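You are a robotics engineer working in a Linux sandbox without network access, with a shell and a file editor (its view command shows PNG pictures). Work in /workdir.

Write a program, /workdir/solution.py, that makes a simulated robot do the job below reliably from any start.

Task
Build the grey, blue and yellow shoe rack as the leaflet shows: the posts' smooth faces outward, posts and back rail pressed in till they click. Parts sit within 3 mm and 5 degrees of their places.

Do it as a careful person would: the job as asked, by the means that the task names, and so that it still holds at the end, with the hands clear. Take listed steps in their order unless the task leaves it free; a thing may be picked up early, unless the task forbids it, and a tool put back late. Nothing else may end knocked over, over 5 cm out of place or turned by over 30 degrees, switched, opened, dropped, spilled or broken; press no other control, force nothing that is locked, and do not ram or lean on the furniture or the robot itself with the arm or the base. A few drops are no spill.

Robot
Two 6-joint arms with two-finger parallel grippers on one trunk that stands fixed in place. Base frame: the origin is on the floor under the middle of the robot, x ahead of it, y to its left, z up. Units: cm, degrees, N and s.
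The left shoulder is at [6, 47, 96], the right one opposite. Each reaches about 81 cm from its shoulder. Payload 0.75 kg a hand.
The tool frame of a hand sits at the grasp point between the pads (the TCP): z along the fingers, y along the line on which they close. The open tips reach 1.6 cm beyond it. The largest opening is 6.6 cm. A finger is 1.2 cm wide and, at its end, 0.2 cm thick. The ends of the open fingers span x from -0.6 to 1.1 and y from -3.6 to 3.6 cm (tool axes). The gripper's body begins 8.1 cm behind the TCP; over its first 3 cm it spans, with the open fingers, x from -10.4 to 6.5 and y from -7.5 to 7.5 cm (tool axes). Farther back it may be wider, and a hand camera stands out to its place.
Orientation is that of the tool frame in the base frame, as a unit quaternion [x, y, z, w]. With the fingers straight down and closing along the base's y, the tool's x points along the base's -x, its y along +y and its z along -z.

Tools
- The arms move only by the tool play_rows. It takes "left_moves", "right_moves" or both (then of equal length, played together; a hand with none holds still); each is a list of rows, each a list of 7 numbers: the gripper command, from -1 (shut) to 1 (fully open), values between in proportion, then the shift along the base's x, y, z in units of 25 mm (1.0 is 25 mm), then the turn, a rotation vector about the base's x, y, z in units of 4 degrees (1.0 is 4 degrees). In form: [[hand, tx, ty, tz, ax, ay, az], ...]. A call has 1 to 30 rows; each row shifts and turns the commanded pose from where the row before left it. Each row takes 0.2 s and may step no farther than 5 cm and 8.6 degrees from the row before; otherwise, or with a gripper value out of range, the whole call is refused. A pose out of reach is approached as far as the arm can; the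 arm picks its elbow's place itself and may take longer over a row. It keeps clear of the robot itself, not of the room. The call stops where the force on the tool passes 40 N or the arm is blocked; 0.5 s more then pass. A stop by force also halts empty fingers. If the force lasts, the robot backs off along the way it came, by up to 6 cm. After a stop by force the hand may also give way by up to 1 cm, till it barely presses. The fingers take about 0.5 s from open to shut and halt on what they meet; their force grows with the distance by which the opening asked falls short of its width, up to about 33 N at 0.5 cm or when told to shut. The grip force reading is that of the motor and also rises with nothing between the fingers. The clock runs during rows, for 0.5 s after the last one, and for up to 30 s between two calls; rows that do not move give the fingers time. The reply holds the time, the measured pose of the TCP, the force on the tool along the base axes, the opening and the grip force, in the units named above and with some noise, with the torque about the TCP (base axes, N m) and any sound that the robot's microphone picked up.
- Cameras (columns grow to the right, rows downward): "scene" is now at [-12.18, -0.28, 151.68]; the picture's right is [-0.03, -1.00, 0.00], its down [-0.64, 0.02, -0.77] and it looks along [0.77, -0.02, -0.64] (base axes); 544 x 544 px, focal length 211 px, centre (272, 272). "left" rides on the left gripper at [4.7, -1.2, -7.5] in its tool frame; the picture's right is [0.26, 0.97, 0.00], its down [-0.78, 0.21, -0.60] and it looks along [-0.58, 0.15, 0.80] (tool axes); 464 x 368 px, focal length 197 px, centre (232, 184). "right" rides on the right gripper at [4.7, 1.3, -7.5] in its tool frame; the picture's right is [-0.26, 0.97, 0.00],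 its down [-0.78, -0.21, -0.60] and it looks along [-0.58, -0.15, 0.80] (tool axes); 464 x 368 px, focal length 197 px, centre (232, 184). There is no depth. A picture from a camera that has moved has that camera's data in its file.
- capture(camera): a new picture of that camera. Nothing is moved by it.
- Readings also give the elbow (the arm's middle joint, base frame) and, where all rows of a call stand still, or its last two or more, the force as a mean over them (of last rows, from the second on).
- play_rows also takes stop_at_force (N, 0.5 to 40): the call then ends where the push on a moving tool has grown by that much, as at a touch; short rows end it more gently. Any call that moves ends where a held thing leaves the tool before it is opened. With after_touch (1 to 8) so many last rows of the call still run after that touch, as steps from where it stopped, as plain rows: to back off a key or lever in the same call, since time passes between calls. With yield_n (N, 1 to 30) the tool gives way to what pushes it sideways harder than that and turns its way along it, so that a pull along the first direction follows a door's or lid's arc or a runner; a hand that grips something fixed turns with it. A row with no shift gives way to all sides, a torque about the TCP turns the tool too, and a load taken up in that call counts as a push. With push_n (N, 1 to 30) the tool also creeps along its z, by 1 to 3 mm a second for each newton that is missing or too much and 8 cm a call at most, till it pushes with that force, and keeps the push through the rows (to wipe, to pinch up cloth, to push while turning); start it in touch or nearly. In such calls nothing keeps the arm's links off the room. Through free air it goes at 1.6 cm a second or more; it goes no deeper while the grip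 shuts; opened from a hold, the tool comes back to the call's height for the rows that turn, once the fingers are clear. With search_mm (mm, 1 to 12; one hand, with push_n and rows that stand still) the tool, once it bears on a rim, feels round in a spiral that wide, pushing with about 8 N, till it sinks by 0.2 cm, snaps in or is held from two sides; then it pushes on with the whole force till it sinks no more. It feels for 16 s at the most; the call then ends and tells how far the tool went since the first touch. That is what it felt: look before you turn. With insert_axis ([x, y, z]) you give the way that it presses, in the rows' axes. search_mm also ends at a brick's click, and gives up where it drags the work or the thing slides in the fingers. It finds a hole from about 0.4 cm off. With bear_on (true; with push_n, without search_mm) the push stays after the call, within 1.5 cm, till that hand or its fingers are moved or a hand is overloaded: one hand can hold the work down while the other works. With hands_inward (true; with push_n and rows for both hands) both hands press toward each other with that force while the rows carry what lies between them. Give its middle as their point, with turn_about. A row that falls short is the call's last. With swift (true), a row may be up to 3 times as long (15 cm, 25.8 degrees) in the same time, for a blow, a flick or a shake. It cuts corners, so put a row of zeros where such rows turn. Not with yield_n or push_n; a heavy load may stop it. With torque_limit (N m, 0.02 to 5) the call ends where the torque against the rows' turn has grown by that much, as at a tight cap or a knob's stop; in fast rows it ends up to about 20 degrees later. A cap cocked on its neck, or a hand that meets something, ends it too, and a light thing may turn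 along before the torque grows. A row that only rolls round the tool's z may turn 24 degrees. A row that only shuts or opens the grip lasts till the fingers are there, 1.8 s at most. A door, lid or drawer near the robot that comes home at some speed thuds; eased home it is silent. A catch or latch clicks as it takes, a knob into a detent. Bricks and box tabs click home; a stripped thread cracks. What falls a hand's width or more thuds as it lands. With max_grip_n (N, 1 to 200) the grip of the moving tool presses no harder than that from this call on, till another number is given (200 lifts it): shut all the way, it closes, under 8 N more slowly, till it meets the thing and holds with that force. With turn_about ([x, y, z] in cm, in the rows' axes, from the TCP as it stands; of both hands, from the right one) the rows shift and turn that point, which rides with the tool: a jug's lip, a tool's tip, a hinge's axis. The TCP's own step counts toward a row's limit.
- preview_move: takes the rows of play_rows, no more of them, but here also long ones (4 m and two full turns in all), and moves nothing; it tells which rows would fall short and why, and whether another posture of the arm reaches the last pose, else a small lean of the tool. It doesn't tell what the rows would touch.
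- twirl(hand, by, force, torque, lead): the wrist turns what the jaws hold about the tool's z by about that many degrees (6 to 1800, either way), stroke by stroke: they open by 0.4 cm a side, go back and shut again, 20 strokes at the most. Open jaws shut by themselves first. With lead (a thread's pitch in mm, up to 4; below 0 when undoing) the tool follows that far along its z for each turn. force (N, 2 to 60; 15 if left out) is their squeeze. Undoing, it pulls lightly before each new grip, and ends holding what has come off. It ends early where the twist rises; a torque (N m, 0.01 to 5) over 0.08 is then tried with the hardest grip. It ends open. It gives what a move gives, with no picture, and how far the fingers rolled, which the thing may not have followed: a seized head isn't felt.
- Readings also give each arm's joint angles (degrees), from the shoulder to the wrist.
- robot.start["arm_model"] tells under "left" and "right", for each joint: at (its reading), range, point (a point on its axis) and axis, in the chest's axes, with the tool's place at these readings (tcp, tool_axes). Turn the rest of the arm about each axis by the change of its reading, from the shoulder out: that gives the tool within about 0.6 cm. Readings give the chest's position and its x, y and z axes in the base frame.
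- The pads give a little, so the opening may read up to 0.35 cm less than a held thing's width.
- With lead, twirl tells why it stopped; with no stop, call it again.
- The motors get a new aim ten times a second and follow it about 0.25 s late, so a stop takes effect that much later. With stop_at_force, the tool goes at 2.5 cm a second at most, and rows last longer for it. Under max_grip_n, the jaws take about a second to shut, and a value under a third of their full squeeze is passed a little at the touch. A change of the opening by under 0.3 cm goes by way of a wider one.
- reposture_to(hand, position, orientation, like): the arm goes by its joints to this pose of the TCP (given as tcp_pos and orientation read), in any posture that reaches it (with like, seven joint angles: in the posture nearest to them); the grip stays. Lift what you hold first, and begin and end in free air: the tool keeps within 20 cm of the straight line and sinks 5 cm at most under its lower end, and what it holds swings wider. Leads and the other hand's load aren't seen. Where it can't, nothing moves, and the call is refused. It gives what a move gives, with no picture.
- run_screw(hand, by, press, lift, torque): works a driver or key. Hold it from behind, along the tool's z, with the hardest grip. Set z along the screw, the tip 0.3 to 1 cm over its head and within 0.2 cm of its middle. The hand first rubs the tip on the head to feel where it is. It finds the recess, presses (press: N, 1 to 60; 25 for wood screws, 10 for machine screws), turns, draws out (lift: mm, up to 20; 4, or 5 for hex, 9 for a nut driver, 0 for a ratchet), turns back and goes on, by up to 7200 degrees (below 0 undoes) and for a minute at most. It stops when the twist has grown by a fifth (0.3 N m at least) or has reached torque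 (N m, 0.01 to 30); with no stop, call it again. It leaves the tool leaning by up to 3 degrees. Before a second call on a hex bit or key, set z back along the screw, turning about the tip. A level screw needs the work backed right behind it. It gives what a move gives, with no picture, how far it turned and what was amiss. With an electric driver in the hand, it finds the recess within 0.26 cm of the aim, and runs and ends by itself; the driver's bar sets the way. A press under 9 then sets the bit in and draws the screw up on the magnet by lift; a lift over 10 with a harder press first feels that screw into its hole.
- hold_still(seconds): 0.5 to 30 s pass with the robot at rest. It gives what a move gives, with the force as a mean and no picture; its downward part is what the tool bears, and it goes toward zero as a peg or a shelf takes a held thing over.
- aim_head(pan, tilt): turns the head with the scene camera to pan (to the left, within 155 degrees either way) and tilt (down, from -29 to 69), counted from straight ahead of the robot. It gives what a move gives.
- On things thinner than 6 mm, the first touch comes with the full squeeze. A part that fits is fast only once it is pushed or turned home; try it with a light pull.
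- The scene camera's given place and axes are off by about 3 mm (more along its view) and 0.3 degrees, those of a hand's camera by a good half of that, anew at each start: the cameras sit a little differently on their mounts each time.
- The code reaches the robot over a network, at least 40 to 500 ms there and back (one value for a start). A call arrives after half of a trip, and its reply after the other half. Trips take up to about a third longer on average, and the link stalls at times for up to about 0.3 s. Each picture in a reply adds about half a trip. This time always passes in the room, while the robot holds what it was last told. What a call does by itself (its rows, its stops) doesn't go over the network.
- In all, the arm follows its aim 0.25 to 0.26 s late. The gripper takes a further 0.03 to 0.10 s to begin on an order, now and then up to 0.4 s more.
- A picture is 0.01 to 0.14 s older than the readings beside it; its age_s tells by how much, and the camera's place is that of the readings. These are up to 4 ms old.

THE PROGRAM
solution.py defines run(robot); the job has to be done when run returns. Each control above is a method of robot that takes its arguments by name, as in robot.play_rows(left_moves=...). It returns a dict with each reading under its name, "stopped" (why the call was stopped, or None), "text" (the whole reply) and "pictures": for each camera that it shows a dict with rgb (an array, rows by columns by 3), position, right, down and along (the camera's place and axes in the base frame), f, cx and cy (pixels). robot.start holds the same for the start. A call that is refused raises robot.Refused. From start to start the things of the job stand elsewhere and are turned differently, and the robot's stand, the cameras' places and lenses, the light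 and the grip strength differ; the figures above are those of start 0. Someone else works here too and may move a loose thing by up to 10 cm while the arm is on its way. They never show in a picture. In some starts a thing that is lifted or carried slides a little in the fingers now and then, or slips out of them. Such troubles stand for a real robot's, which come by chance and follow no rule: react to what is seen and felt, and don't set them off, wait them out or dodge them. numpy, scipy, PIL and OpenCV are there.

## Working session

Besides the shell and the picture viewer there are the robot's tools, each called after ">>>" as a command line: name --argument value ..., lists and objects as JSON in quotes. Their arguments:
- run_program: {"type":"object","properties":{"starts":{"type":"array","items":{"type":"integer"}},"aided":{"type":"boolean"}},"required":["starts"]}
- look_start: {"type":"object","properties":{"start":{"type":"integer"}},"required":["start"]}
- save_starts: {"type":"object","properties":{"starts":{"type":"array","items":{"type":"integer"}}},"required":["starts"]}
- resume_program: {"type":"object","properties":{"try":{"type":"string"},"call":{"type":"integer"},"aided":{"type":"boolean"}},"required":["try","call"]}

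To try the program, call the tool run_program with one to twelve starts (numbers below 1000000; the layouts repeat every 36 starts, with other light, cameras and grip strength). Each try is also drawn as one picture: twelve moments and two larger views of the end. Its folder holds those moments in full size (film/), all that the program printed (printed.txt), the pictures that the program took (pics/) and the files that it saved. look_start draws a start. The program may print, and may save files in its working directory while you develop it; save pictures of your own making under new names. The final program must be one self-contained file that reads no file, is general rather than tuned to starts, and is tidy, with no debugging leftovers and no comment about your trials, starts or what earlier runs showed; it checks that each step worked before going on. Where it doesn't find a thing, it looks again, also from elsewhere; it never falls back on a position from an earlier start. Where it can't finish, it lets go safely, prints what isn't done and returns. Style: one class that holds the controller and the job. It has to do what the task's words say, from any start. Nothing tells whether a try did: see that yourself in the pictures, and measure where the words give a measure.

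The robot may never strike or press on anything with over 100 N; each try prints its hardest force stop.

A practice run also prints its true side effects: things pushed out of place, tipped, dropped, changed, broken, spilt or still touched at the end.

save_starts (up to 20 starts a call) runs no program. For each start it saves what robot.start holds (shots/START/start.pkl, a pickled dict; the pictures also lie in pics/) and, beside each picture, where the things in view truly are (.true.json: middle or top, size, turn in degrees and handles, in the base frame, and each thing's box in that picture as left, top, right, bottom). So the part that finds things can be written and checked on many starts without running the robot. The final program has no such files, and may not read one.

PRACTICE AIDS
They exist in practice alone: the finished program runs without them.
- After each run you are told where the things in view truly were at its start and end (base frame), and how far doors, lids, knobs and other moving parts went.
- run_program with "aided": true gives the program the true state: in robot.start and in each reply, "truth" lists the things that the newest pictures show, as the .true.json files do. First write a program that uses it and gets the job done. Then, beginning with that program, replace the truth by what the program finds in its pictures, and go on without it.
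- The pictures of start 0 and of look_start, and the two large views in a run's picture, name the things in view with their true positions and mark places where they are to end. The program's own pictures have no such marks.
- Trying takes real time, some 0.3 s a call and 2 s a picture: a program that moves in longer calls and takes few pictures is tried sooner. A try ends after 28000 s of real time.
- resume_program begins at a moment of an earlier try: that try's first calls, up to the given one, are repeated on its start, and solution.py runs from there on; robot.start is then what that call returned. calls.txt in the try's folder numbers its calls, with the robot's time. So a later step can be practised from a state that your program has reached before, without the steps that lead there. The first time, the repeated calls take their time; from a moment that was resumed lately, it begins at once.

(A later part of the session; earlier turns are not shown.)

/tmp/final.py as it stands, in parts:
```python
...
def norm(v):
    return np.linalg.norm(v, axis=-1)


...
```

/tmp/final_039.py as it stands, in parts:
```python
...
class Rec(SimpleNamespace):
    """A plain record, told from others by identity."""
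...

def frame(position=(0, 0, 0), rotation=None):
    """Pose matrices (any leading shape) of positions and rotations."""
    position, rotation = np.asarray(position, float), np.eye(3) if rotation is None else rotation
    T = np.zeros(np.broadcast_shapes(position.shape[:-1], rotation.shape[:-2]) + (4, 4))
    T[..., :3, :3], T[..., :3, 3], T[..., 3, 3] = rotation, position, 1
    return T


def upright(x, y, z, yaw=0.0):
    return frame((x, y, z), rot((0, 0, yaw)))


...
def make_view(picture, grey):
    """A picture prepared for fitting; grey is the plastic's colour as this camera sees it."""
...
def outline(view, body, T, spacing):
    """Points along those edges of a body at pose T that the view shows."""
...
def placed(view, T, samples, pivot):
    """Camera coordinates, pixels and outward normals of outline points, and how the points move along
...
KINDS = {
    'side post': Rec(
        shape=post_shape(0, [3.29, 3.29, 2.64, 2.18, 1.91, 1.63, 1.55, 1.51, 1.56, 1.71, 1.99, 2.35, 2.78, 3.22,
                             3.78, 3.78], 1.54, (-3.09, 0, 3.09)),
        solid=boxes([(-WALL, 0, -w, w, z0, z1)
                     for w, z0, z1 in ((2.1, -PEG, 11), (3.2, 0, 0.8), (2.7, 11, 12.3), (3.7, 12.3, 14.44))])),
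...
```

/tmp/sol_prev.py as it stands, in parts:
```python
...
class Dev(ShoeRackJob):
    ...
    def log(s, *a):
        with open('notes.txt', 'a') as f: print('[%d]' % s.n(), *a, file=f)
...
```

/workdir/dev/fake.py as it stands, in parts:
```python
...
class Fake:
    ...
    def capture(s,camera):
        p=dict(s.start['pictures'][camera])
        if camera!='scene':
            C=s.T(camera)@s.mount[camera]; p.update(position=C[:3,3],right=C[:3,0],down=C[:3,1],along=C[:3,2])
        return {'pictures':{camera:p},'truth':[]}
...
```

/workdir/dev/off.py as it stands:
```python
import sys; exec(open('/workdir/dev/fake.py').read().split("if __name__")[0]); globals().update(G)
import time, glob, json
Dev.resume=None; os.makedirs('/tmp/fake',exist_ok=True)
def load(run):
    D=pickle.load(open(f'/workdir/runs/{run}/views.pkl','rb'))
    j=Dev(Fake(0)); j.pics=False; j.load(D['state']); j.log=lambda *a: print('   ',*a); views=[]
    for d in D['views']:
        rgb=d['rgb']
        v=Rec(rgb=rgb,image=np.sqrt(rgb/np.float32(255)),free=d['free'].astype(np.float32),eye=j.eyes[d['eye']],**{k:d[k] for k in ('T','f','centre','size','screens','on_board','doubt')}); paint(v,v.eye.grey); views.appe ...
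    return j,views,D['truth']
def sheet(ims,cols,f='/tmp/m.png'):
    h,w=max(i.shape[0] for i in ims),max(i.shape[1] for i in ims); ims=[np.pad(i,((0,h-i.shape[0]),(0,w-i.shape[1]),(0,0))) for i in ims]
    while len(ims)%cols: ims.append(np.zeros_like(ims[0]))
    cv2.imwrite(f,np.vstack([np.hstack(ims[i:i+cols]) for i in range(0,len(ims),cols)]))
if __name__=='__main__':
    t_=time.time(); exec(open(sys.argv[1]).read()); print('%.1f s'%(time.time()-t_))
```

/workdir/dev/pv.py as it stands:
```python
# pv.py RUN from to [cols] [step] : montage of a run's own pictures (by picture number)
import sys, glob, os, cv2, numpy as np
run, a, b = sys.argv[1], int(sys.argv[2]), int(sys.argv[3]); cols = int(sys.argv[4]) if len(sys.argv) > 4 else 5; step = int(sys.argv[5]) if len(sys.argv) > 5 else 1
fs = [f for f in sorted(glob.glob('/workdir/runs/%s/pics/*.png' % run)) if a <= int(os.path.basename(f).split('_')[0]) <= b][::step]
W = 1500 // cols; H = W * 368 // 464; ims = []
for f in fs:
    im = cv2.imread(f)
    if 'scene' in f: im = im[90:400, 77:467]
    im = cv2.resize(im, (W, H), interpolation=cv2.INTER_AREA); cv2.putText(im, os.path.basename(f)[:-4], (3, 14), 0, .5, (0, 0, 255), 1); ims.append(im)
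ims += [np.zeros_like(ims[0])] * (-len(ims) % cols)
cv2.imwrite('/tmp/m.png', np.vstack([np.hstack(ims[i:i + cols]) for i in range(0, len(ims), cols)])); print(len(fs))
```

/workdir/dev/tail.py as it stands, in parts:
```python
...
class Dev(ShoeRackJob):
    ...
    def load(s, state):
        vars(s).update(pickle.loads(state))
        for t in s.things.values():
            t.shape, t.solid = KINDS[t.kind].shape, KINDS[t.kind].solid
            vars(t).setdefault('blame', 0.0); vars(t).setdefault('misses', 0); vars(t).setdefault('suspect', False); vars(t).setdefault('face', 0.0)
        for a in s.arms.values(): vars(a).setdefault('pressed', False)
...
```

View /tmp/m.png

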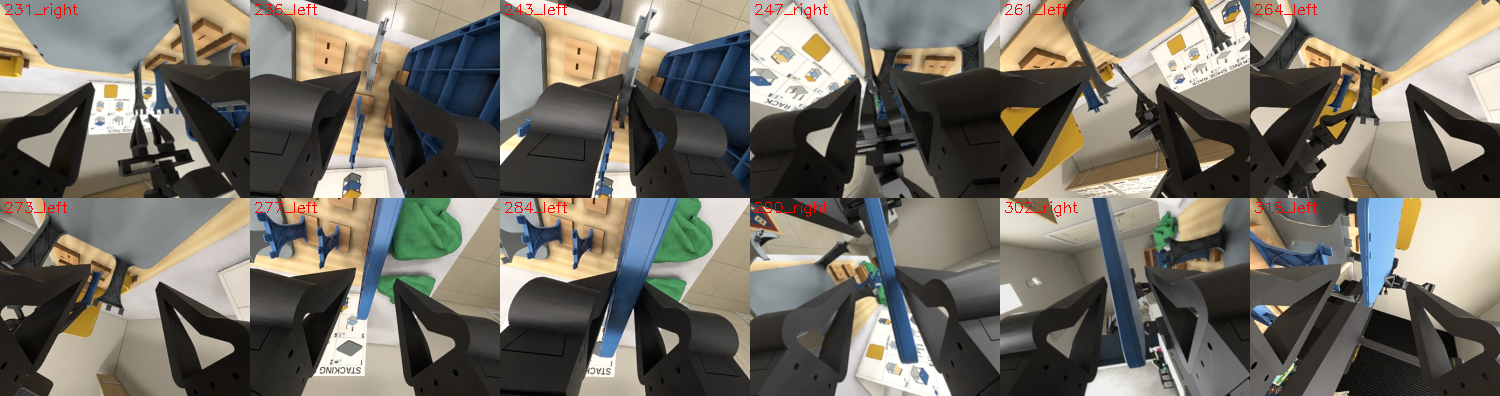

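View /workdir/runs/039_start1026/film.png

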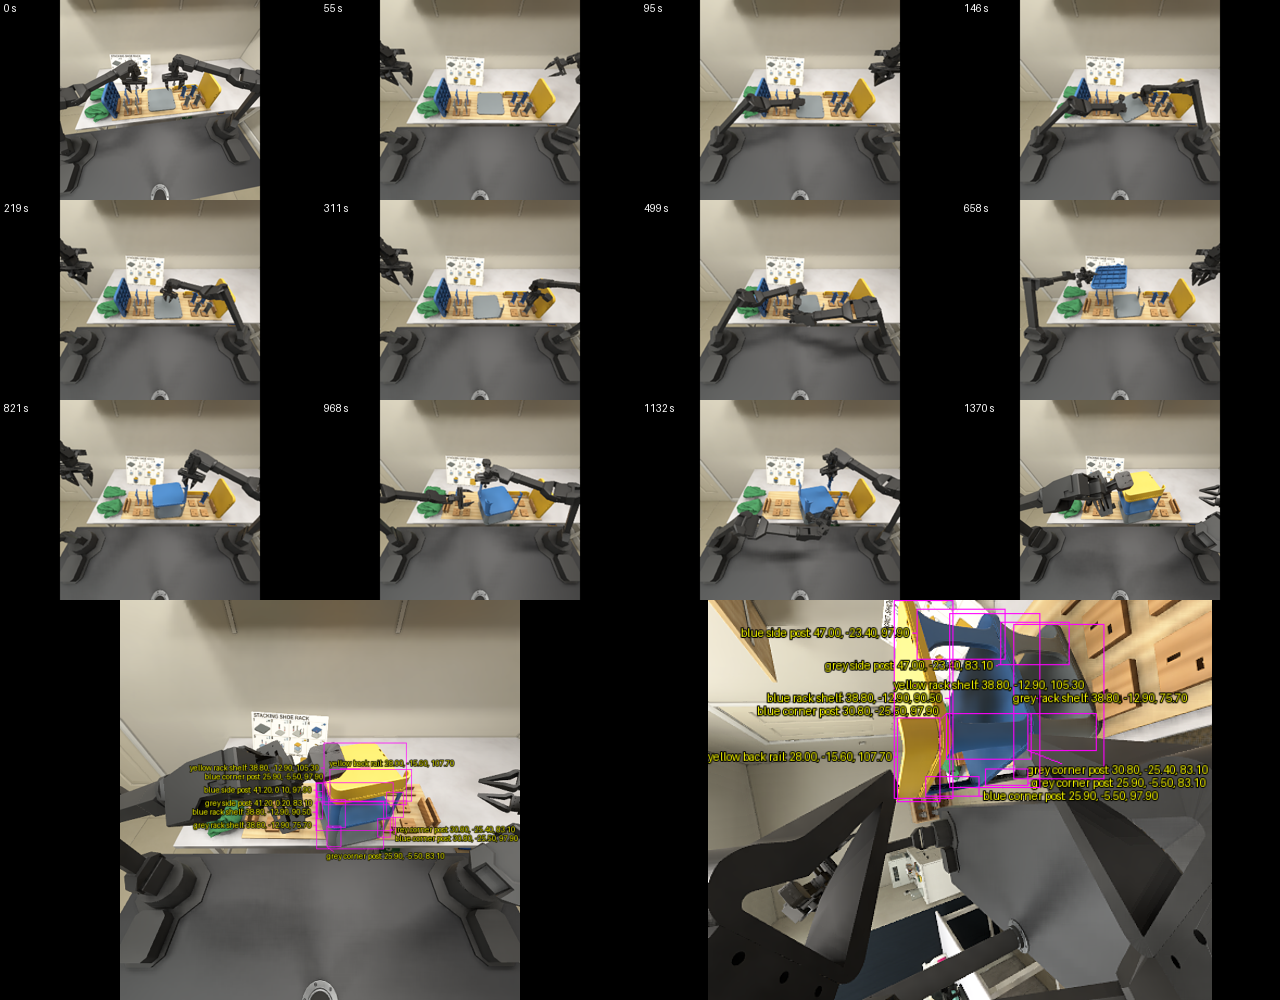

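```bash
cd /workdir && awk '$2>1100' runs/039_start1014/calls.txt | awk '{printf "%s:%d%s ", $1,$2,substr($4,1,1)}'; echo; ls runs/039_start1014/pics | grep png | tail -22 | tr '\n' ' '; python3 dev/pv.py 039_start1014 575 700 5
```

```text
484:1101p 485:1102p 486:1108p 487:1108c 488:1108c 489:1110p 490:1112p 491:1114p 492:1115p 493:1115c 494:1117p 495:1122p 496:1124p 497:1128p 498:1128c 499:1130p 500:1132p 501:1134p 502:1135p 503:1136p 504:1137p 505:1139p 506:1142p 507:1147p 508:1148p 509:1155p 510:1155c 511:1157p 512:1164p 513:1166p 514:1166c 515:1167p 516:1168p 517:1170p 518:1172p 519:1174p 520:1179p 521:1181p 522:1182p 523:1182c 524:1189p 525:1191p 526:1192p 527:1195p 528:1195c 529:1197p 530:1200p 531:1201p 532:1202p 533:1203p 534:1206p 535:1206c 536:1211p 537:1215p 538:1215c 539:1216p 540:1220p 541:1220c 542:1224p 543:1224c 544:1236p 
475_right.png 480_left.png 493_right.png 496_right.png 504_right.png 508_left.png 517_left.png 521_right.png 525_right.png 534_right.png 539_left.png 540_left.png 545_left.png 550_right.png 562_left.png 567_left.png 576_left.png 581_right.png 588_right.png 591_scene.png 594_right.png 596_right.png 6
```

View /tmp/m.png

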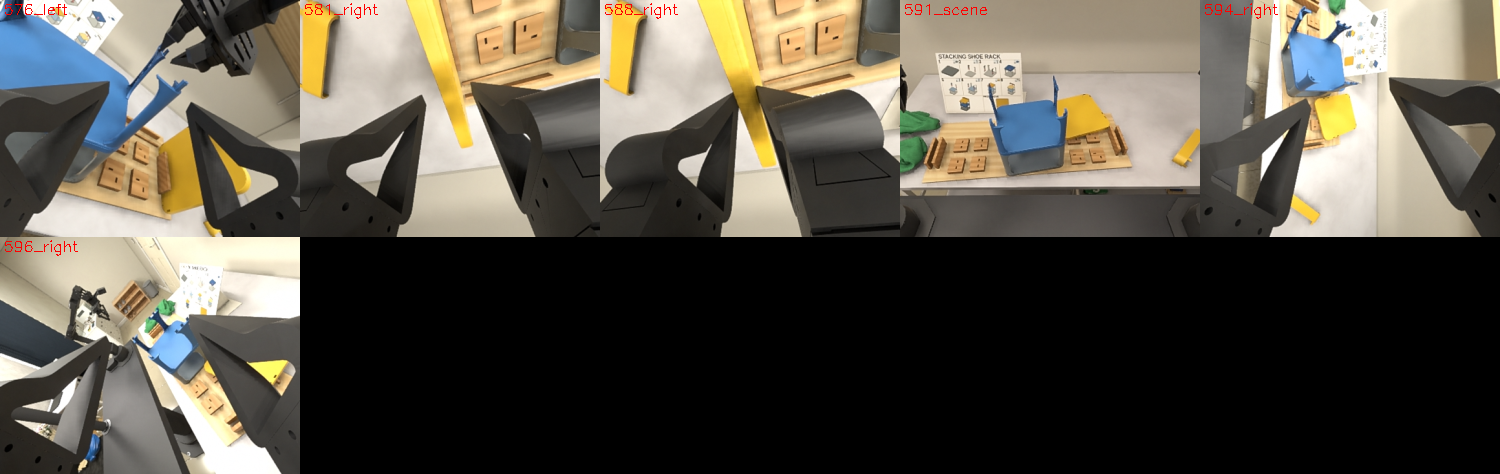

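```bash
cd /workdir && cat dev/tr.py; cat dev/cl.py; sed -n 1,60p dev/plan.py; ls runs | sed 's/_start.*//' | uniq -c | tail -14 | tr '\n' ' '
```

```text
"""tr.py run name [tol]: the true places of things over time"""
import sys,pickle,types,numpy as np
from types import SimpleNamespace
m=types.ModuleType('recmod'); m.Rec=type('Rec',(SimpleNamespace,),{}); sys.modules['recmod']=m
tol=float(sys.argv[3]) if len(sys.argv)>3 else .5
for run in sys.argv[1].split(','):
    L=pickle.load(open(f'/workdir/runs/{run}/log.pkl','rb')); seen=[]; out=[]
    for i,(name,k,r) in enumerate(L['calls']):
        n=i+1+L['n0']
        if len(sys.argv)>4 and not int(sys.argv[4])<=n<=int(sys.argv[5]): continue
        for t in r.get('truth') or []:
            if sys.argv[2] in t['name'] and 'centre' in t:
                v=np.r_[t['centre'],t['yaw']/5,t['tilt']/5]
                if all(np.linalg.norm(v-u)>tol for u in seen): seen.append(v); out.append('%d:%s y%d t%d'%(n,t['centre'],t['yaw'],t['tilt']))
    print(run,'; '.join(out))
"""cl.py run from to: the calls of a run"""
import sys,pickle,types,numpy as np
from types import SimpleNamespace
m=types.ModuleType('recmod'); m.Rec=type('Rec',(SimpleNamespace,),{}); sys.modules['recmod']=m
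np.set_printoptions(precision=1,suppress=True,linewidth=170)
L=pickle.load(open(f'/workdir/runs/{sys.argv[1]}/log.pkl','rb')); n0=L['n0']
for i,(name,k,r) in enumerate(L['calls']):
    n=i+1+n0
    if not int(sys.argv[2])<=n<=int(sys.argv[3]): continue
    if name!='play_rows': print(n,name,*k.values()); continue
    for h in ('left','right'):
        if h+'_moves' in k:
            M=np.array(k[h+'_moves']); o={a[:8]:b for a,b in k.items() if 'moves' not in a and a!='insert_axis'}
            print(n,h[0],len(M),'g%.1f'%M[-1,0],'d',M[:,1:4].sum(0)*2.5,'t',(M[:,4:].sum(0)*4).round(),o or '','->',np.array(r[h+'_tcp_pos']),'F',np.array(r[h+'_ft_force']).round(),'w',r[h+'_width'],(r['stopped'] or '')[:60],r.get('heard') or '')
exec(open('/workdir/dev/off.py').read().split("if __name__=='__main__':\n    t_")[0])
def show(j,th,plan):
    g=grips_of(th.kind); return '%.1f '%plan.cost+' > '.join('%s(%.0f,%.0f,%.0f|%s w%.0f)'%(h[0],*g.T[i][:3,3],' '.join('%.1f'%v for v in g.T[i][:3,2]),g.width[i]) for h,i in [(x.hand,x.grip) for x in plan.steps])
def state(run,n=None):
    j=Dev(Fake(0)); j.pics=False; j.log=lambda *a: 0
    if n is None: j.load(pickle.load(open(f'/workdir/runs/{run}/views.pkl','rb'))['state'])
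    else: S=pickle.load(open(f'/workdir/runs/{run}/log.pkl','rb'))['states']; j.load(S[n] if n in S else S[-n-1][2])
    return j
def holders(bx,by):
    j=state('026_start5'); j.board.T=upright(bx,by,74.9)
    for n,T in HOLDERS.items(): j.things[n].T=T
    return j
def goals_for(th,T): return [T,T@leant(KINDS[th.kind].entries[0],.5)] if th.kind!='shelf' else [T,frame(3*EZ)@T]
def sim(j,tag,verbose=False,dx=-4,dy=3,yaw=90):
    W=j.board.T; j.base.T=upright(dx,np.clip(-W[1,3],-dy,dy),1.7,yaw); S=j.pose(j.base); out=[]
    def do(names,sites):
        names=list(names); sites=list(sites)
        while names:
            best=None
            for nm in names:
                for i,T in enumerate(sites):
                    try: p=j.plan_grips(j.things[nm],goals_for(j.things[nm],T))
                    except Trouble: continue
                    if best is None or p.cost<best[0].cost: best=p,nm,i
            if best is None:
                nm,i=names[0],0; th=j.things[nm]; pick=min(j.pick_costs(h,th,3)[0].min() for h in SIDES); put=min(j.tool_costs(h,th,goals_for(th,sites[0]),grips_of(th.kind).T,grips_of(th.kind).width).min() for h in SIDES)
                out.append(' -%s%s'%('p' if pick>99 else '-','g' if put>99 else '-')); verbose and print(' ',nm,'none')
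            else: p,nm,i=best; out.append('%4.1f'%p.cost); verbose and print(' ',nm,(inv(W)@sites[i])[:2,3].round(),show(j,j.things[nm],p))
            j.things[nm].T=inv(W)@sites.pop(i); names.remove(nm)
    for c,nx in (('grey','blue'),('blue','yellow')):
        do([f'{c} corner post {i}' for i in (1,2)],[S@corner_site(s) for s in (1,-1)])
        do([f'{c} side post {i}' for i in (1,2)],[S@side_site(s) for s in (1,-1)])
        S=S@frame((0,0,14.83)); do([nx+' shelf'],[S]); out.append('|')
    do(['yellow rail'],[S@frame((0,DEEP,0))])
    print(tag,W[:2,3].round(0),' '.join(out),flush=True)
if __name__=='__main__':
    t_=time.time(); exec(sys.argv[1]); print('%.1f s'%(time.time()-t_))
     10 026       1 027       4 028       4 029      12 030       1 031       1 032       1 033       1 034       1 035      12 036      12 037      12 038      10 039 
```

```bash
cd /workdir && cat > /tmp/scan.py <<'EOF'
import sys,pickle,types,glob,numpy as np
from types import SimpleNamespace
m=types.ModuleType('recmod'); m.Rec=type('Rec',(SimpleNamespace,),{}); sys.modules['recmod']=m
for f in sorted(glob.glob('/workdir/runs/03[0678]_*/log.pkl')):
    L=pickle.load(open(f,'rb')); out=[]
    for nm in ('rack parts board','grey rack shelf'):
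        last=None; first=None
        for i,(name,k,r) in enumerate(L['calls']):
            for t in r.get('truth') or []:
                if t['name']==nm and 'centre' in t:
                    v=np.r_[t['centre'][:2],t['yaw']]
                    if first is None: first=v
                    if last is not None and np.linalg.norm(v[:2]-last[:2])>(1.5 if 'board' in nm else 3.5): out.append('%s@%d %s'%(nm[:4],i+1,(v-last).round(0).tolist()))
                    last=v
        if 'board' in nm and first is not None: out.append('B total %s'%(last-first).round(1).tolist())
    print(f.split('/')[3],' '.join(out))
EOF
python3 /tmp/scan.py; grep -h TROUBLE runs/03[0678]_*/notes.txt | sed 's/^\[[0-9]*\] //; s/ [12] / /' | sort | uniq -c | sort -rn
```

```text
030_start0 B total [-0.6, 0.7, -1.0] grey@134 [3.0, 2.0, 0.0]
030_start1 B total [0.0, 0.0, 0.0] grey@75 [-0.0, -7.0, 1.0]
030_start11 B total [0.0, 0.0, 0.0] grey@79 [-11.0, -6.0, -1.0]
030_start12 B total [0.1, 0.0, 0.0] grey@66 [-4.0, -4.0, -1.0] grey@1237 [3.0, 4.0, 2.0]
030_start14 B total [-0.3, -0.1, -1.0]
030_start19 B total [0.0, 0.0, 0.0] grey@43 [-5.0, -1.0, -1.0]
030_start2 B total [-0.4, 0.0, 0.0] grey@40 [-4.0, 0.0, 0.0]
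030_start21 B total [0.0, 0.0, 0.0] grey@61 [-9.0, 0.0, 0.0]
030_start4 B total [-0.3, 0.0, 0.0] grey@85 [-6.0, -0.0, 0.0] grey@90 [-5.0, -2.0, 0.0] grey@159 [2.0, -3.0, 0.0]
030_start5 B total [-0.1, 0.0, 0.0]
030_start7 B total [0.0, 0.0, 0.0]
030_start9 rack@165 [-0.0, -2.0, 0.0] rack@166 [-1.0, -2.0, 0.0] B total [-1.2, -5.3, 0.0]
036_start11 B total [0.0, 0.0, 0.0] grey@74 [-10.0, -4.0, -1.0]
036_start12 B total [0.0, 0.0, 0.0] grey@75 [-4.0, -4.0, -1.0]
036_start19 B total [-0.2, -0.1, 0.0] grey@54 [-4.0, -1.0, 0.0]
036_start2 B total [0.2, -0.1, 0.0] grey@59 [-4.0, 1.0, 0.0]
036_start21 B total [0.0, 0.0, 0.0] grey@58 [-9.0, 1.0, 0.0]
036_start25 B total [0.4, 0.1, 0.0] grey@49 [-7.0, 0.0, -1.0] grey@111 [4.0, 3.0, 0.0]
036_start26 B total [-0.3, -0.2, 0.0] grey@118 [-10.0, -4.0, 0.0] grey@161 [3.0, 3.0, 0.0]
036_start29 B total [0.3, 0.1, 0.0] grey@40 [-4.0, -3.0, 0.0]
036_start32 B total [-0.2, 0.0, 0.0]
036_start5 B total [0.0, 0.0, 0.0]
036_start7 B total [0.1, 0.0, 0.0]
036_start9 B total [-1.1, 0.1, -2.0]
037_start10 B total [0.0, 0.0, 0.0]
037_start13 B total [0.0, 0.0, 0.0]
037_start15 B total [-0.2, -0.1, 0.0] grey@79 [-7.0, -2.0, 0.0] grey@139 [2.0, 3.0, 0.0]
037_start16 B total [-0.6, 0.4, 1.0] grey@79 [-6.0, 0.0, 0.0]
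037_start17 B total [-0.3, -0.1, 0.0] grey@32 [0.0, -5.0, 0.0]
037_start20 B total [-0.6, 0.7, 0.0]
037_start22 B total [-0.4, 0.0, -1.0]
037_start23 B total [-0.2, -0.1, 0.0] grey@37 [-11.0, 0.0, 0.0]
037_start3 B total [-0.4, 0.0, 0.0]
037_start7 B total [-0.8, -0.3, -1.0]
037_start8 B total [1.4, 0.1, 1.0] grey@134 [-3.0, -3.0, -1.0]
037_start9 B total [-0.7, 0.1, -1.0]
038_start24 B total [0.3, 0.0, 0.0]
038_start27 B total [0.4, 0.0, 1.0]
038_start28 B total [0.0, 0.0, 0.0] grey@40 [-6.0, -3.0, -1.0]
038_start30 B total [-0.1, 0.0, 0.0]
038_start31 B total [-0.4, 0.4, 0.0]
038_start33 B total [0.0, 0.0, 0.0]
038_start34 B total [0.0, 0.0, 0.0]
038_start35 B total [-0.4, -0.2, -1.0] grey@32 [6.0, -2.0, 1.0] grey@45 [-8.0, 0.0, 0.0] grey@69 [3.0, 1.0, 0.0]
038_start36 B total [-0.3, 0.8, 0.0]
038_start50 B total [0.0, 0.0, 0.0]
038_start53 B total [-0.2, -0.1, 0.0] grey@32 [0.0, -4.0, 0.0]
038_start59 B total [0.1, 0.0, 0.0] grey@36 [-11.0, 0.0, 0.0]
     26 TROUBLE the yellow shelf does not drop over the tabs
     15 TROUBLE the right hand has missed the blue corner post 1
     14 TROUBLE the grey shelf has been moved
     10 TROUBLE the grey shelf is not to be seen
     10 TROUBLE no grip takes the blue side post to its place
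      9 TROUBLE the yellow rail lies where no hand can move it
      9 TROUBLE the blue corner post is not to be found
      5 TROUBLE the right hand has missed the yellow rail
      5 TROUBLE the right hand has missed the blue side post 1
      5 TROUBLE no way for the left arm
      4 TROUBLE the yellow rail has been moved
      4 TROUBLE the right hand has missed the grey corner post 2
      3 TROUBLE the left hand has missed the blue side post 1
      3 TROUBLE the grey corner post has shifted in the fingers
      3 TROUBLE the blue corner post does not go in
      2 TROUBLE the right hand has missed the grey corner post 1
      2 TROUBLE the left hand has missed the blue corner post 2
      2 TROUBLE the grey side post does not reach its place in this grip
      2 TROUBLE the grey corner post has been moved
      2 TROUBLE the grey corner post does not reach its place in this grip
      2 TROUBLE the blue side post has shifted in the fingers
      2 TROUBLE the blue corner post has slipped out of the fingers
      2 TROUBLE the blue corner post has rolled in the fingers
      2 TROUBLE the blue corner post has been moved
      1 TROUBLE the yellow rail has shifted in the fingers
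      1 TROUBLE the right hand has missed the grey side post 2
      1 TROUBLE the right arm was stopped: stopped in row 9 (right hand): the held thing left the tool; the commanded pose is now the measured one
      1 TROUBLE the left hand has missed the yellow shelf
      1 TROUBLE the left hand has missed the grey corner post 2
      1 TROUBLE the left hand has missed the grey corner post 1
      1 TROUBLE the left hand has missed the blue side post 2
      1 TROUBLE the grey side post has been moved
      1 TROUBLE the grey corner post does not go in
      1 TROUBLE the blue side post is not to be found
      1 TROUBLE the blue side post has slipped out of the fingers
      1 TROUBLE the blue shelf has slipped out of the fingers
      1 TROUBLE the blue shelf has shifted in the fingers
      1 TROUBLE the blue shelf has been moved
      1 TROUBLE the blue shelf does not reach its place in this grip
      1 TROUBLE the blue shelf does not drop over the tabs
      1 TROUBLE the blue corner post has shifted in the fingers
      1 TROUBLE no way for the right arm
```

```bash
cd /workdir && cat > /tmp/ov.py <<'EOF'
import json, cv2, numpy as np, sys
exec(open('/tmp/final_039.py').read())
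def pic(run,n):
    p=json.load(open(f'/workdir/runs/{run}/pics/{n}.json')); p['rgb']=cv2.imread(f'/workdir/runs/{run}/pics/{n}.png')[:,:,::-1].copy(); return p
ims=[]
B0=upright(50.1,-4.5,74.9,-1); B1=upright(53.6,-14.2,74.9,4)
for n in ('277_left','284_left','290_right','302_right','318_left','321_left'):
    p=pic('039_start1010',n); v=make_view(p,np.array([165,165,165],np.float32)); im=p['rgb'][:,:,::-1].copy()
    for B,col in ((B0,(0,0,255)),(B1,(0,255,0))):
        b=Rec(shape=KINDS['board'].shape,name='b'); s=outline(v,b,B,2); X,uv,_,_=placed(v,B,s,np.zeros(3)); q=np.round(uv).astype(int); im[q[:,1],q[:,0]]=col
    cv2.putText(im,n,(3,14),0,.5,(0,0,255),1); ims.append(im); print(n,p['position'],p['along'])
cv2.imwrite('/tmp/m.png',np.vstack([np.hstack(ims[:3]),np.hstack(ims[3:])]))
EOF
python3 /tmp/ov.py
```

```text
277_left [43.54, 34.56, 112.58] [0.6094, 0.142, -0.78]
284_left [43.48, 34.61, 113.22] [0.5942, 0.1253, -0.7945]
290_right [49.88, -23.46, 106.4] [0.1864, 0.8946, -0.4063]
302_right [53.58, -19.31, 101.16] [-0.3026, 0.952, 0.0475]
318_left [60.06, 27.74, 100.13] [-0.7249, -0.6574, -0.206]
321_left [25.16, -1.2, 106.25] [0.71, 0.1323, -0.6917]
```

View /tmp/m.png

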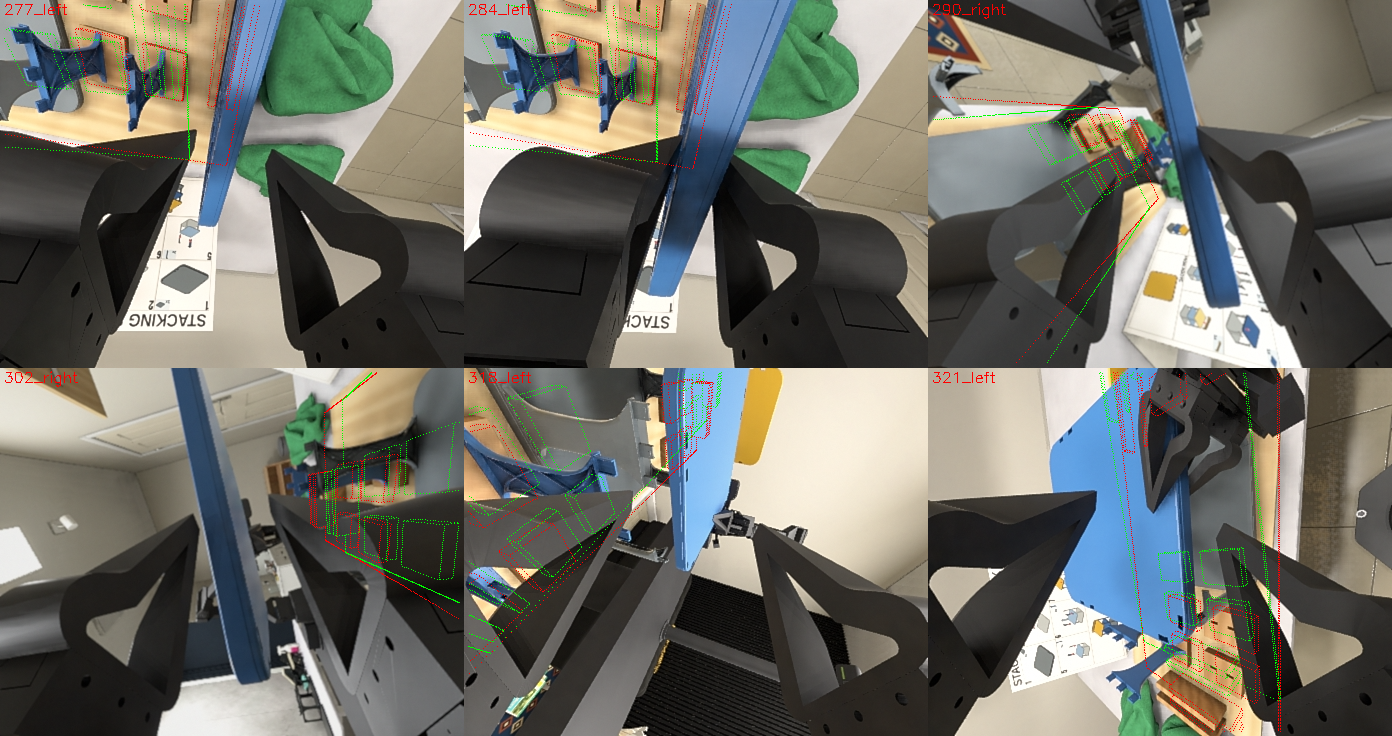

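```bash
cd /workdir && sed -i "s/for n in ('277_left'.*/for n in ('326_left','329_left','335_right','351_right','356_scene','302_right'):/; s/cv2.putText(im,n/im=cv2.resize(im,(464,368)); cv2.putText(im,n/" /tmp/ov.py && python3 /tmp/ov.py && python3 - <<'EOF'
import cv2, numpy as np
m=cv2.imread('/tmp/m.png')
b=[cv2.imread('/workdir/runs/039_start1010/film/%s.png'%n)[60:260,120:520] for n in ('05_548s','06_766s','07_943s')]
b=np.hstack([cv2.resize(x,(464,232)) for x in b])
cv2.imwrite('/tmp/m.png',np.vstack([m,b]))
EOF
```

```text
326_left [25.2, -1.11, 106.01] [0.7089, 0.1364, -0.6921]
329_left [25.22, -1.07, 105.94] [0.7088, 0.1374, -0.6919]
335_right [33.31, -52.9, 87.49] [-0.2036, 0.8155, -0.5418]
351_right [55.93, -36.38, 89.95] [-0.4339, 0.8876, -0.1546]
356_scene [-13.0, 0.01, 150.22] [0.6434, 0.0011, -0.7655]
302_right [53.58, -19.31, 101.16] [-0.3026, 0.952, 0.0475]
```

View /tmp/m.png

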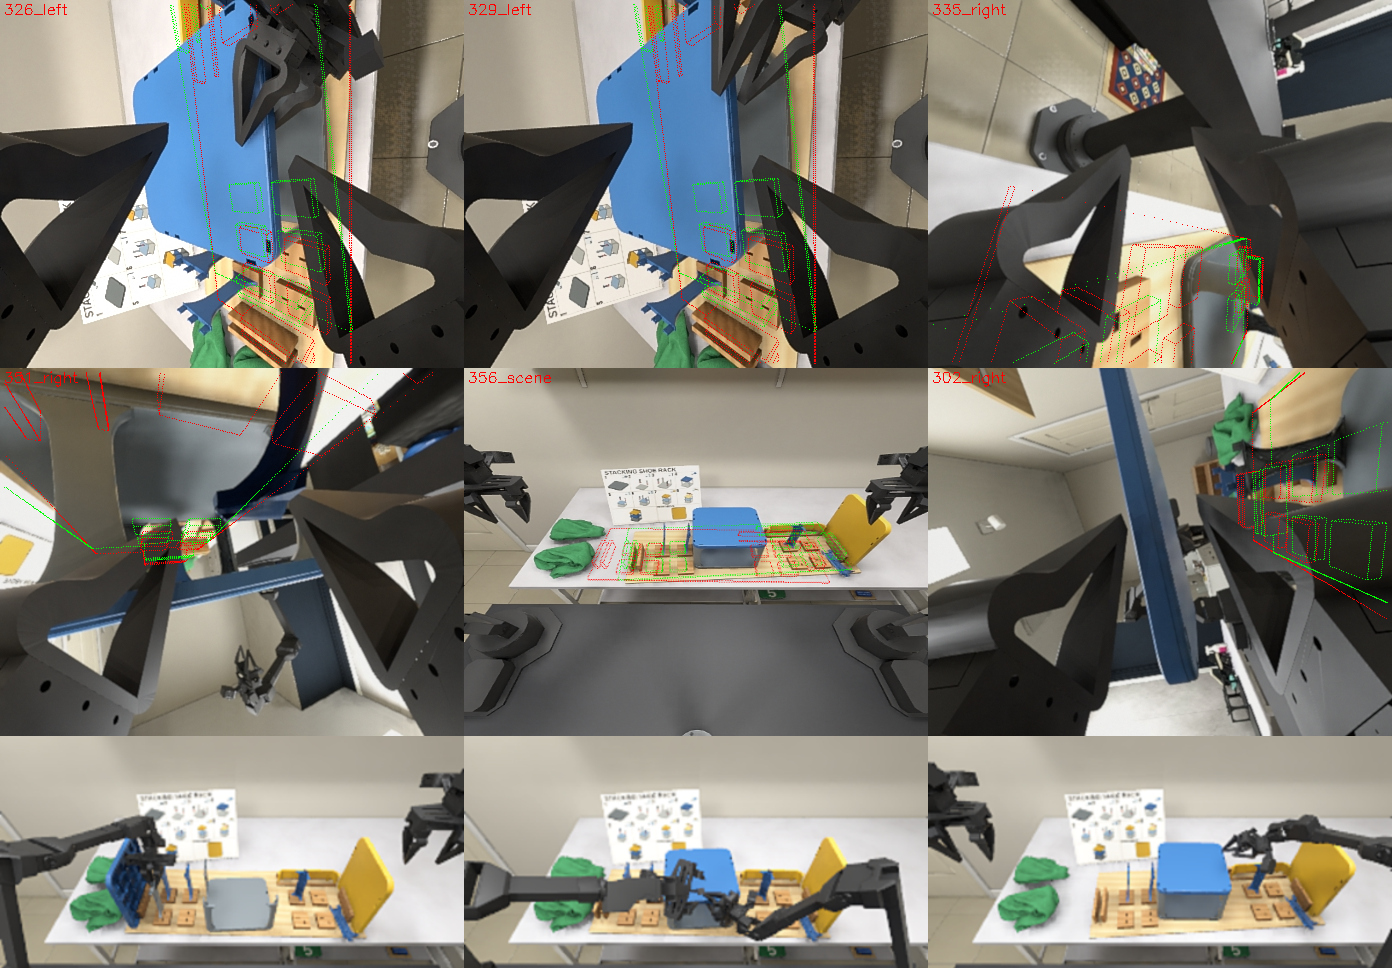

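```bash
cd /workdir && cat > solution.py <<'EOF'
def run(robot):
    s = robot.start
    print([ (k, s[k]) for k in s if k.startswith('right') or k in ('stopped', 'heard', 'left_tcp_pos')])
    print(s['text'][:400])
    r = robot.capture(camera='scene')
EOF
```

```text
(no output)
```

>>> resume_program --try "039_start1010" --call 286

```text
start 1010: the program ran to its end; ended at 785 s after 1 calls; force stops 0; side effects: none; picture: runs/040_start1010/film.png
truly, at the start (base frame, cm): grey rack shelf middle [50.6, -4.6, 75.7], turned -91.0 degrees; grey corner post middle [38.1, -24.7, 83.1], turned -91.0 degrees; grey side post middle [40.1, 17.0, 83.1], turned -91.0 degrees; grey side post middle [40.3, 26.0, 83.1], turned -91.0 degrees; blue rack shelf middle [47.0, 36.0, 88.0], turned -1.0 degrees; blue corner post middle [49.1, -25.0, 83.1], turned -91.0 degrees; blue corner post middle [38.2, -40.6, 76.8], turned 97.0 degrees; blue side post middle [51.1, 16.8, 83.1], turned -91.0 degrees; blue side post middle [51.3, 25.8, 83.1], turned -91.0 degrees; yellow rack shelf middle [45.2, -44.9, 88.0], turned -1.0 degrees; yellow back rail middle [59.7, -31.3, 77.9], turned -91.0 degrees; rack parts board middle [50.1, -4.5, 76.9], turned -91.0 degrees; green football shirt middle [44.6, 49.7, 77.0], its own corners (two of the hem, then the upper outer ends) [[41.1, 50.8, 74.1], [42.1, 56.6, 74.2], [40.2, 52.9, 76.3], [48.1, 49.7, 74.1]], the middle of its top edge [48.0, 56.0, 74.2], 21% lying open
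truly, at the end (base frame, cm): grey rack shelf middle [48.7, -0.9, 75.7], turned 93.0 degrees; grey corner post middle [38.5, -11.8, 83.1], turned -176.0 degrees; grey corner post middle [37.4, 8.8, 83.1], turned 95.0 degrees; blue rack shelf middle [48.7, -0.9, 90.5], turned 93.0 degrees; blue corner post middle [49.1, -25.0, 83.1], turned -91.0 degrees; blue corner post middle [38.2, -40.6, 76.8], turned 97.0 degrees; blue side post middle [51.1, 16.8, 83.1], turned -91.0 degrees; blue side post middle [51.3, 25.8, 83.1], turned -91.0 degrees; yellow rack shelf middle [45.2, -44.9, 88.0], turned -1.0 degrees; yellow back rail middle [59.7, -31.3, 77.9], turned -91.0 degrees
[('stopped', None), ('left_tcp_pos', [26.47, 39.5, 117.32]), ('right_tcp_pos', [22.49, -42.66, 90.57]), ('right_orientation', [0.857, -0.39, 0.159, 0.297]), ('right_ft_force', [0.4, 0.9, -4.6]), ('right_wrist_torque', [0.08, -0.02, 0.13]), ('right_width', 3.46), ('right_gripper_force', 0.1), ('right_joint angles', [47.3, -8.8, 0.0, 142.1, -28.0, 77.9, -70.1]), ('right_elbow', [6.98, -46.05, 126.76]), ("right joints allow a turn about the tool's z of", [240.0, -100.0])]
time_s: 784.2
left_tcp_pos: [26.47, 39.5, 117.32]
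left_orientation: [0.018, 1.0, -0.004, -0.004]
left_ft_force: [1.1, -1.3, -0.6]
left_wrist_torque: [0.04, 0.04, 0.1]
left_width: 6.57
left_gripper_force: 0.0
left_joint angles: [19.5, -22.3, 0.0, 90.2, 0.7, 112.5, 17.6]
left_elbow: [0.41, 48.94, 125.69]
right_tcp_pos: [22.49, -42.66, 90.57]
right_orientation: [0.857, -0.39, 0.159, 0.297]
right_ft_f
```

```bash
cd /workdir && cat solution.py | head
```

```text
def run(robot):
    s = robot.start
    print([ (k, s[k]) for k in s if k.startswith('right') or k in ('stopped', 'heard', 'left_tcp_pos')])
    print(s['text'][:400])
    r = robot.capture(camera='scene')
```

>>> resume_program --try "039_start1010" --call 288

```text
start 1010: the program ran to its end; ended at 791 s after 1 calls; force stops 0; side effects: gr shelf2 is still touched; picture: runs/041_start1010/film.png
truly, at the start (base frame, cm): grey rack shelf middle [50.6, -4.6, 75.7], turned -91.0 degrees; grey corner post middle [38.1, -24.7, 83.1], turned -91.0 degrees; grey side post middle [40.1, 17.0, 83.1], turned -91.0 degrees; grey side post middle [40.3, 26.0, 83.1], turned -91.0 degrees; blue rack shelf middle [47.0, 36.0, 88.0], turned -1.0 degrees; blue corner post middle [49.1, -25.0, 83.1], turned -91.0 degrees; blue corner post middle [38.2, -40.6, 76.8], turned 97.0 degrees; blue side post middle [51.1, 16.8, 83.1], turned -91.0 degrees; blue side post middle [51.3, 25.8, 83.1], turned -91.0 degrees; yellow rack shelf middle [45.2, -44.9, 88.0], turned -1.0 degrees; yellow back rail middle [59.7, -31.3, 77.9], turned -91.0 degrees; rack parts board middle [50.1, -4.5, 76.9], turned -91.0 degrees; green football shirt middle [44.6, 49.7, 77.0], its own corners (two of the hem, then the upper outer ends) [[41.1, 50.8, 74.1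], [42.1, 56.6, 74.2], [40.2, 52.9, 76.3], [48.1, 49.7, 74.1]], the middle of its top edge [48.0, 56.0, 74.2], 21% lying open
truly, at the end (base frame, cm): grey rack shelf middle [49.3, -14.5, 75.7], turned 99.0 degrees; grey corner post middle [40.3, -26.3, 83.1], turned -170.0 degrees; grey corner post middle [37.1, -6.0, 83.1], turned 101.0 degrees; grey side post middle [52.7, -1.6, 83.1], turned 99.0 degrees; blue rack shelf middle [49.3, -14.5, 90.5], turned 99.0 degrees; blue corner post middle [52.2, -38.4, 83.1], turned -85.0 degrees; blue corner post middle [42.8, -55.0, 76.8], turned 103.0 degrees; blue side post middle [49.8, 4.2, 83.1], turned -85.0 degrees; blue side post middle [49.0, 13.1, 83.1], turned -85.0 degrees; yellow rack shelf middle [52.4, -59.0, 88.0], turned 5.0 degrees; yellow back rail middle [63.4, -43.5, 77.9], turned -85.0 degrees; rack parts board middle [51.1, -18.0, 76.9], turned -85.0 degrees
[('stopped', None), ('left_tcp_pos', [26.46, 39.51, 117.37]), ('right_tcp_pos', [30.89, -45.73, 82.63]), ('right_orientation', [-0.356, 0.77, 0.455, -0.271]), ('right_ft_force', [-6.9, 5.5, 4.5]), ('right_mean force', [-7.42, 5.43, 4.93]), ('right_wrist_torque', [-0.15, 0.01, 0.0]), ('right_width', 3.45), ('right_gripper_force', 0.0), ('right_joint angles', [-12.6, 38.4, 0.0, 106.2, 19.6, 97.3, -71.6]), ('right_elbow', [28.61, -51.9, 116.0]), ("right joints allow a turn about the tool's z of", [240.0, -100.0])]
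time_s: 790.3
left_tcp_pos: [26.46, 39.51, 117.37]
left_orientation: [0.018, 1.0, -0.005, -0.004]
left_ft_force: [1.1, -1.1, -0.3]
left_mean force: [1.19, -1.16, 0.01]
left_wrist_torque: [0.04, 0.01, 0.07]
left_width: 6.56
left_gripper_force: 0.2
left_joint angles: [19.5, -22.4, 0.0, 90.2, 0.7, 112.5, 17.6]
left_elbow: [0.33, 48.74, 125.97]
right_tcp_pos: [30.89, -45.73, 82.63]
right_orientation:
```

```bash
cd /workdir && sed -n 280,306p runs/039_start1010/calls.txt | tr '\n' ';'; cat > solution.py <<'EOF'
def run(robot):
    s = robot.start
    print([ (k, s[k]) for k in s if k.startswith('right') or k in ('stopped', 'heard')])
    print([l for l in s['text'].split('\n') if not l.startswith(('left', 'right'))])
EOF
```

```text
280 766.2 s capture;281 768.0 s play_rows;282 769.9 s play_rows;283 770.2 s capture;284 775.7 s play_rows;285 777.0 s play_rows;286 784.2 s play_rows;287 786.2 s play_rows;288 790.3 s play_rows;289 790.6 s capture;290 797.6 s play_rows;291 803.7 s play_rows;292 805.4 s play_rows;293 808.3 s play_rows;294 809.8 s play_rows;295 811.2 s play_rows;296 813.1 s play_rows;297 814.5 s play_rows;298 816.6 s play_rows;299 818.7 s play_rows;300 825.6 s play_rows;301 826.6 s play_rows;302 828.6 s play_rows;303 833.7 s play_rows;304 834.0 s capture;305 834.7 s capture;306 835.3 s capture;
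```

>>> resume_program --try "039_start1010" --call 287

```text
start 1010: the program ran to its end; ended at 787 s after 0 calls; force stops 0; side effects: none; picture: runs/042_start1010/film.png
truly, at the start (base frame, cm): grey rack shelf middle [50.6, -4.6, 75.7], turned -91.0 degrees; grey corner post middle [38.1, -24.7, 83.1], turned -91.0 degrees; grey side post middle [40.1, 17.0, 83.1], turned -91.0 degrees; grey side post middle [40.3, 26.0, 83.1], turned -91.0 degrees; blue rack shelf middle [47.0, 36.0, 88.0], turned -1.0 degrees; blue corner post middle [49.1, -25.0, 83.1], turned -91.0 degrees; blue corner post middle [38.2, -40.6, 76.8], turned 97.0 degrees; blue side post middle [51.1, 16.8, 83.1], turned -91.0 degrees; blue side post middle [51.3, 25.8, 83.1], turned -91.0 degrees; yellow rack shelf middle [45.2, -44.9, 88.0], turned -1.0 degrees; yellow back rail middle [59.7, -31.3, 77.9], turned -91.0 degrees; rack parts board middle [50.1, -4.5, 76.9], turned -91.0 degrees; green football shirt middle [44.6, 49.7, 77.0], its own corners (two of the hem, then the upper outer ends) [[41.1, 50.8, 74.1], [42.1, 56.6, 74.2], [40.2, 52.9, 76.3], [48.1, 49.7, 74.1]], the middle of its top edge [48.0, 56.0, 74.2], 21% lying open
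truly, at the end (base frame, cm): grey rack shelf middle [48.7, -0.9, 75.7], turned 93.0 degrees; grey corner post middle [38.5, -11.8, 83.1], turned -176.0 degrees; grey corner post middle [37.4, 8.8, 83.1], turned 95.0 degrees; blue rack shelf middle [48.7, -0.9, 90.5], turned 93.0 degrees; blue corner post middle [49.1, -25.0, 83.1], turned -91.0 degrees; blue corner post middle [38.2, -40.6, 76.8], turned 97.0 degrees; blue side post middle [51.1, 16.8, 83.1], turned -91.0 degrees; blue side post middle [51.3, 25.8, 83.1], turned -91.0 degrees; yellow rack shelf middle [45.2, -44.9, 88.0], turned -1.0 degrees; yellow back rail middle [59.7, -31.3, 77.9], turned -91.0 degrees
[('stopped', None), ('right_tcp_pos', [17.17, -40.33, 89.52]), ('right_orientation', [0.736, -0.625, 0.0, 0.262]), ('right_ft_force', [1.4, -0.7, -4.3]), ('right_wrist_torque', [0.07, -0.07, 0.16]), ('right_width', 3.42), ('right_gripper_force', 0.1), ('right_joint angles', [39.1, -10.7, 0.0, 142.1, -5.4, 78.6, -57.7]), ('right_elbow', [6.28, -46.75, 126.76]), ('right hand out of reach, approached as far as the arm can', "row 6 (row 6: the arm would meet the robot's body; short by 0.4 cm and 3.0 degrees)"), ("right joints allow a turn about the tool's z of", [0.0, -110.0])]
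['time_s: 786.2', 'chest position: [0.0, -0.0, 96.0]', 'chest axes: [[1.0, 0.0, 0.0], [0.0, 1.0, 0.0], [0.0, 0.0, 1.0]]', 'head pan, tilt: [0.1, 50.0]']
```

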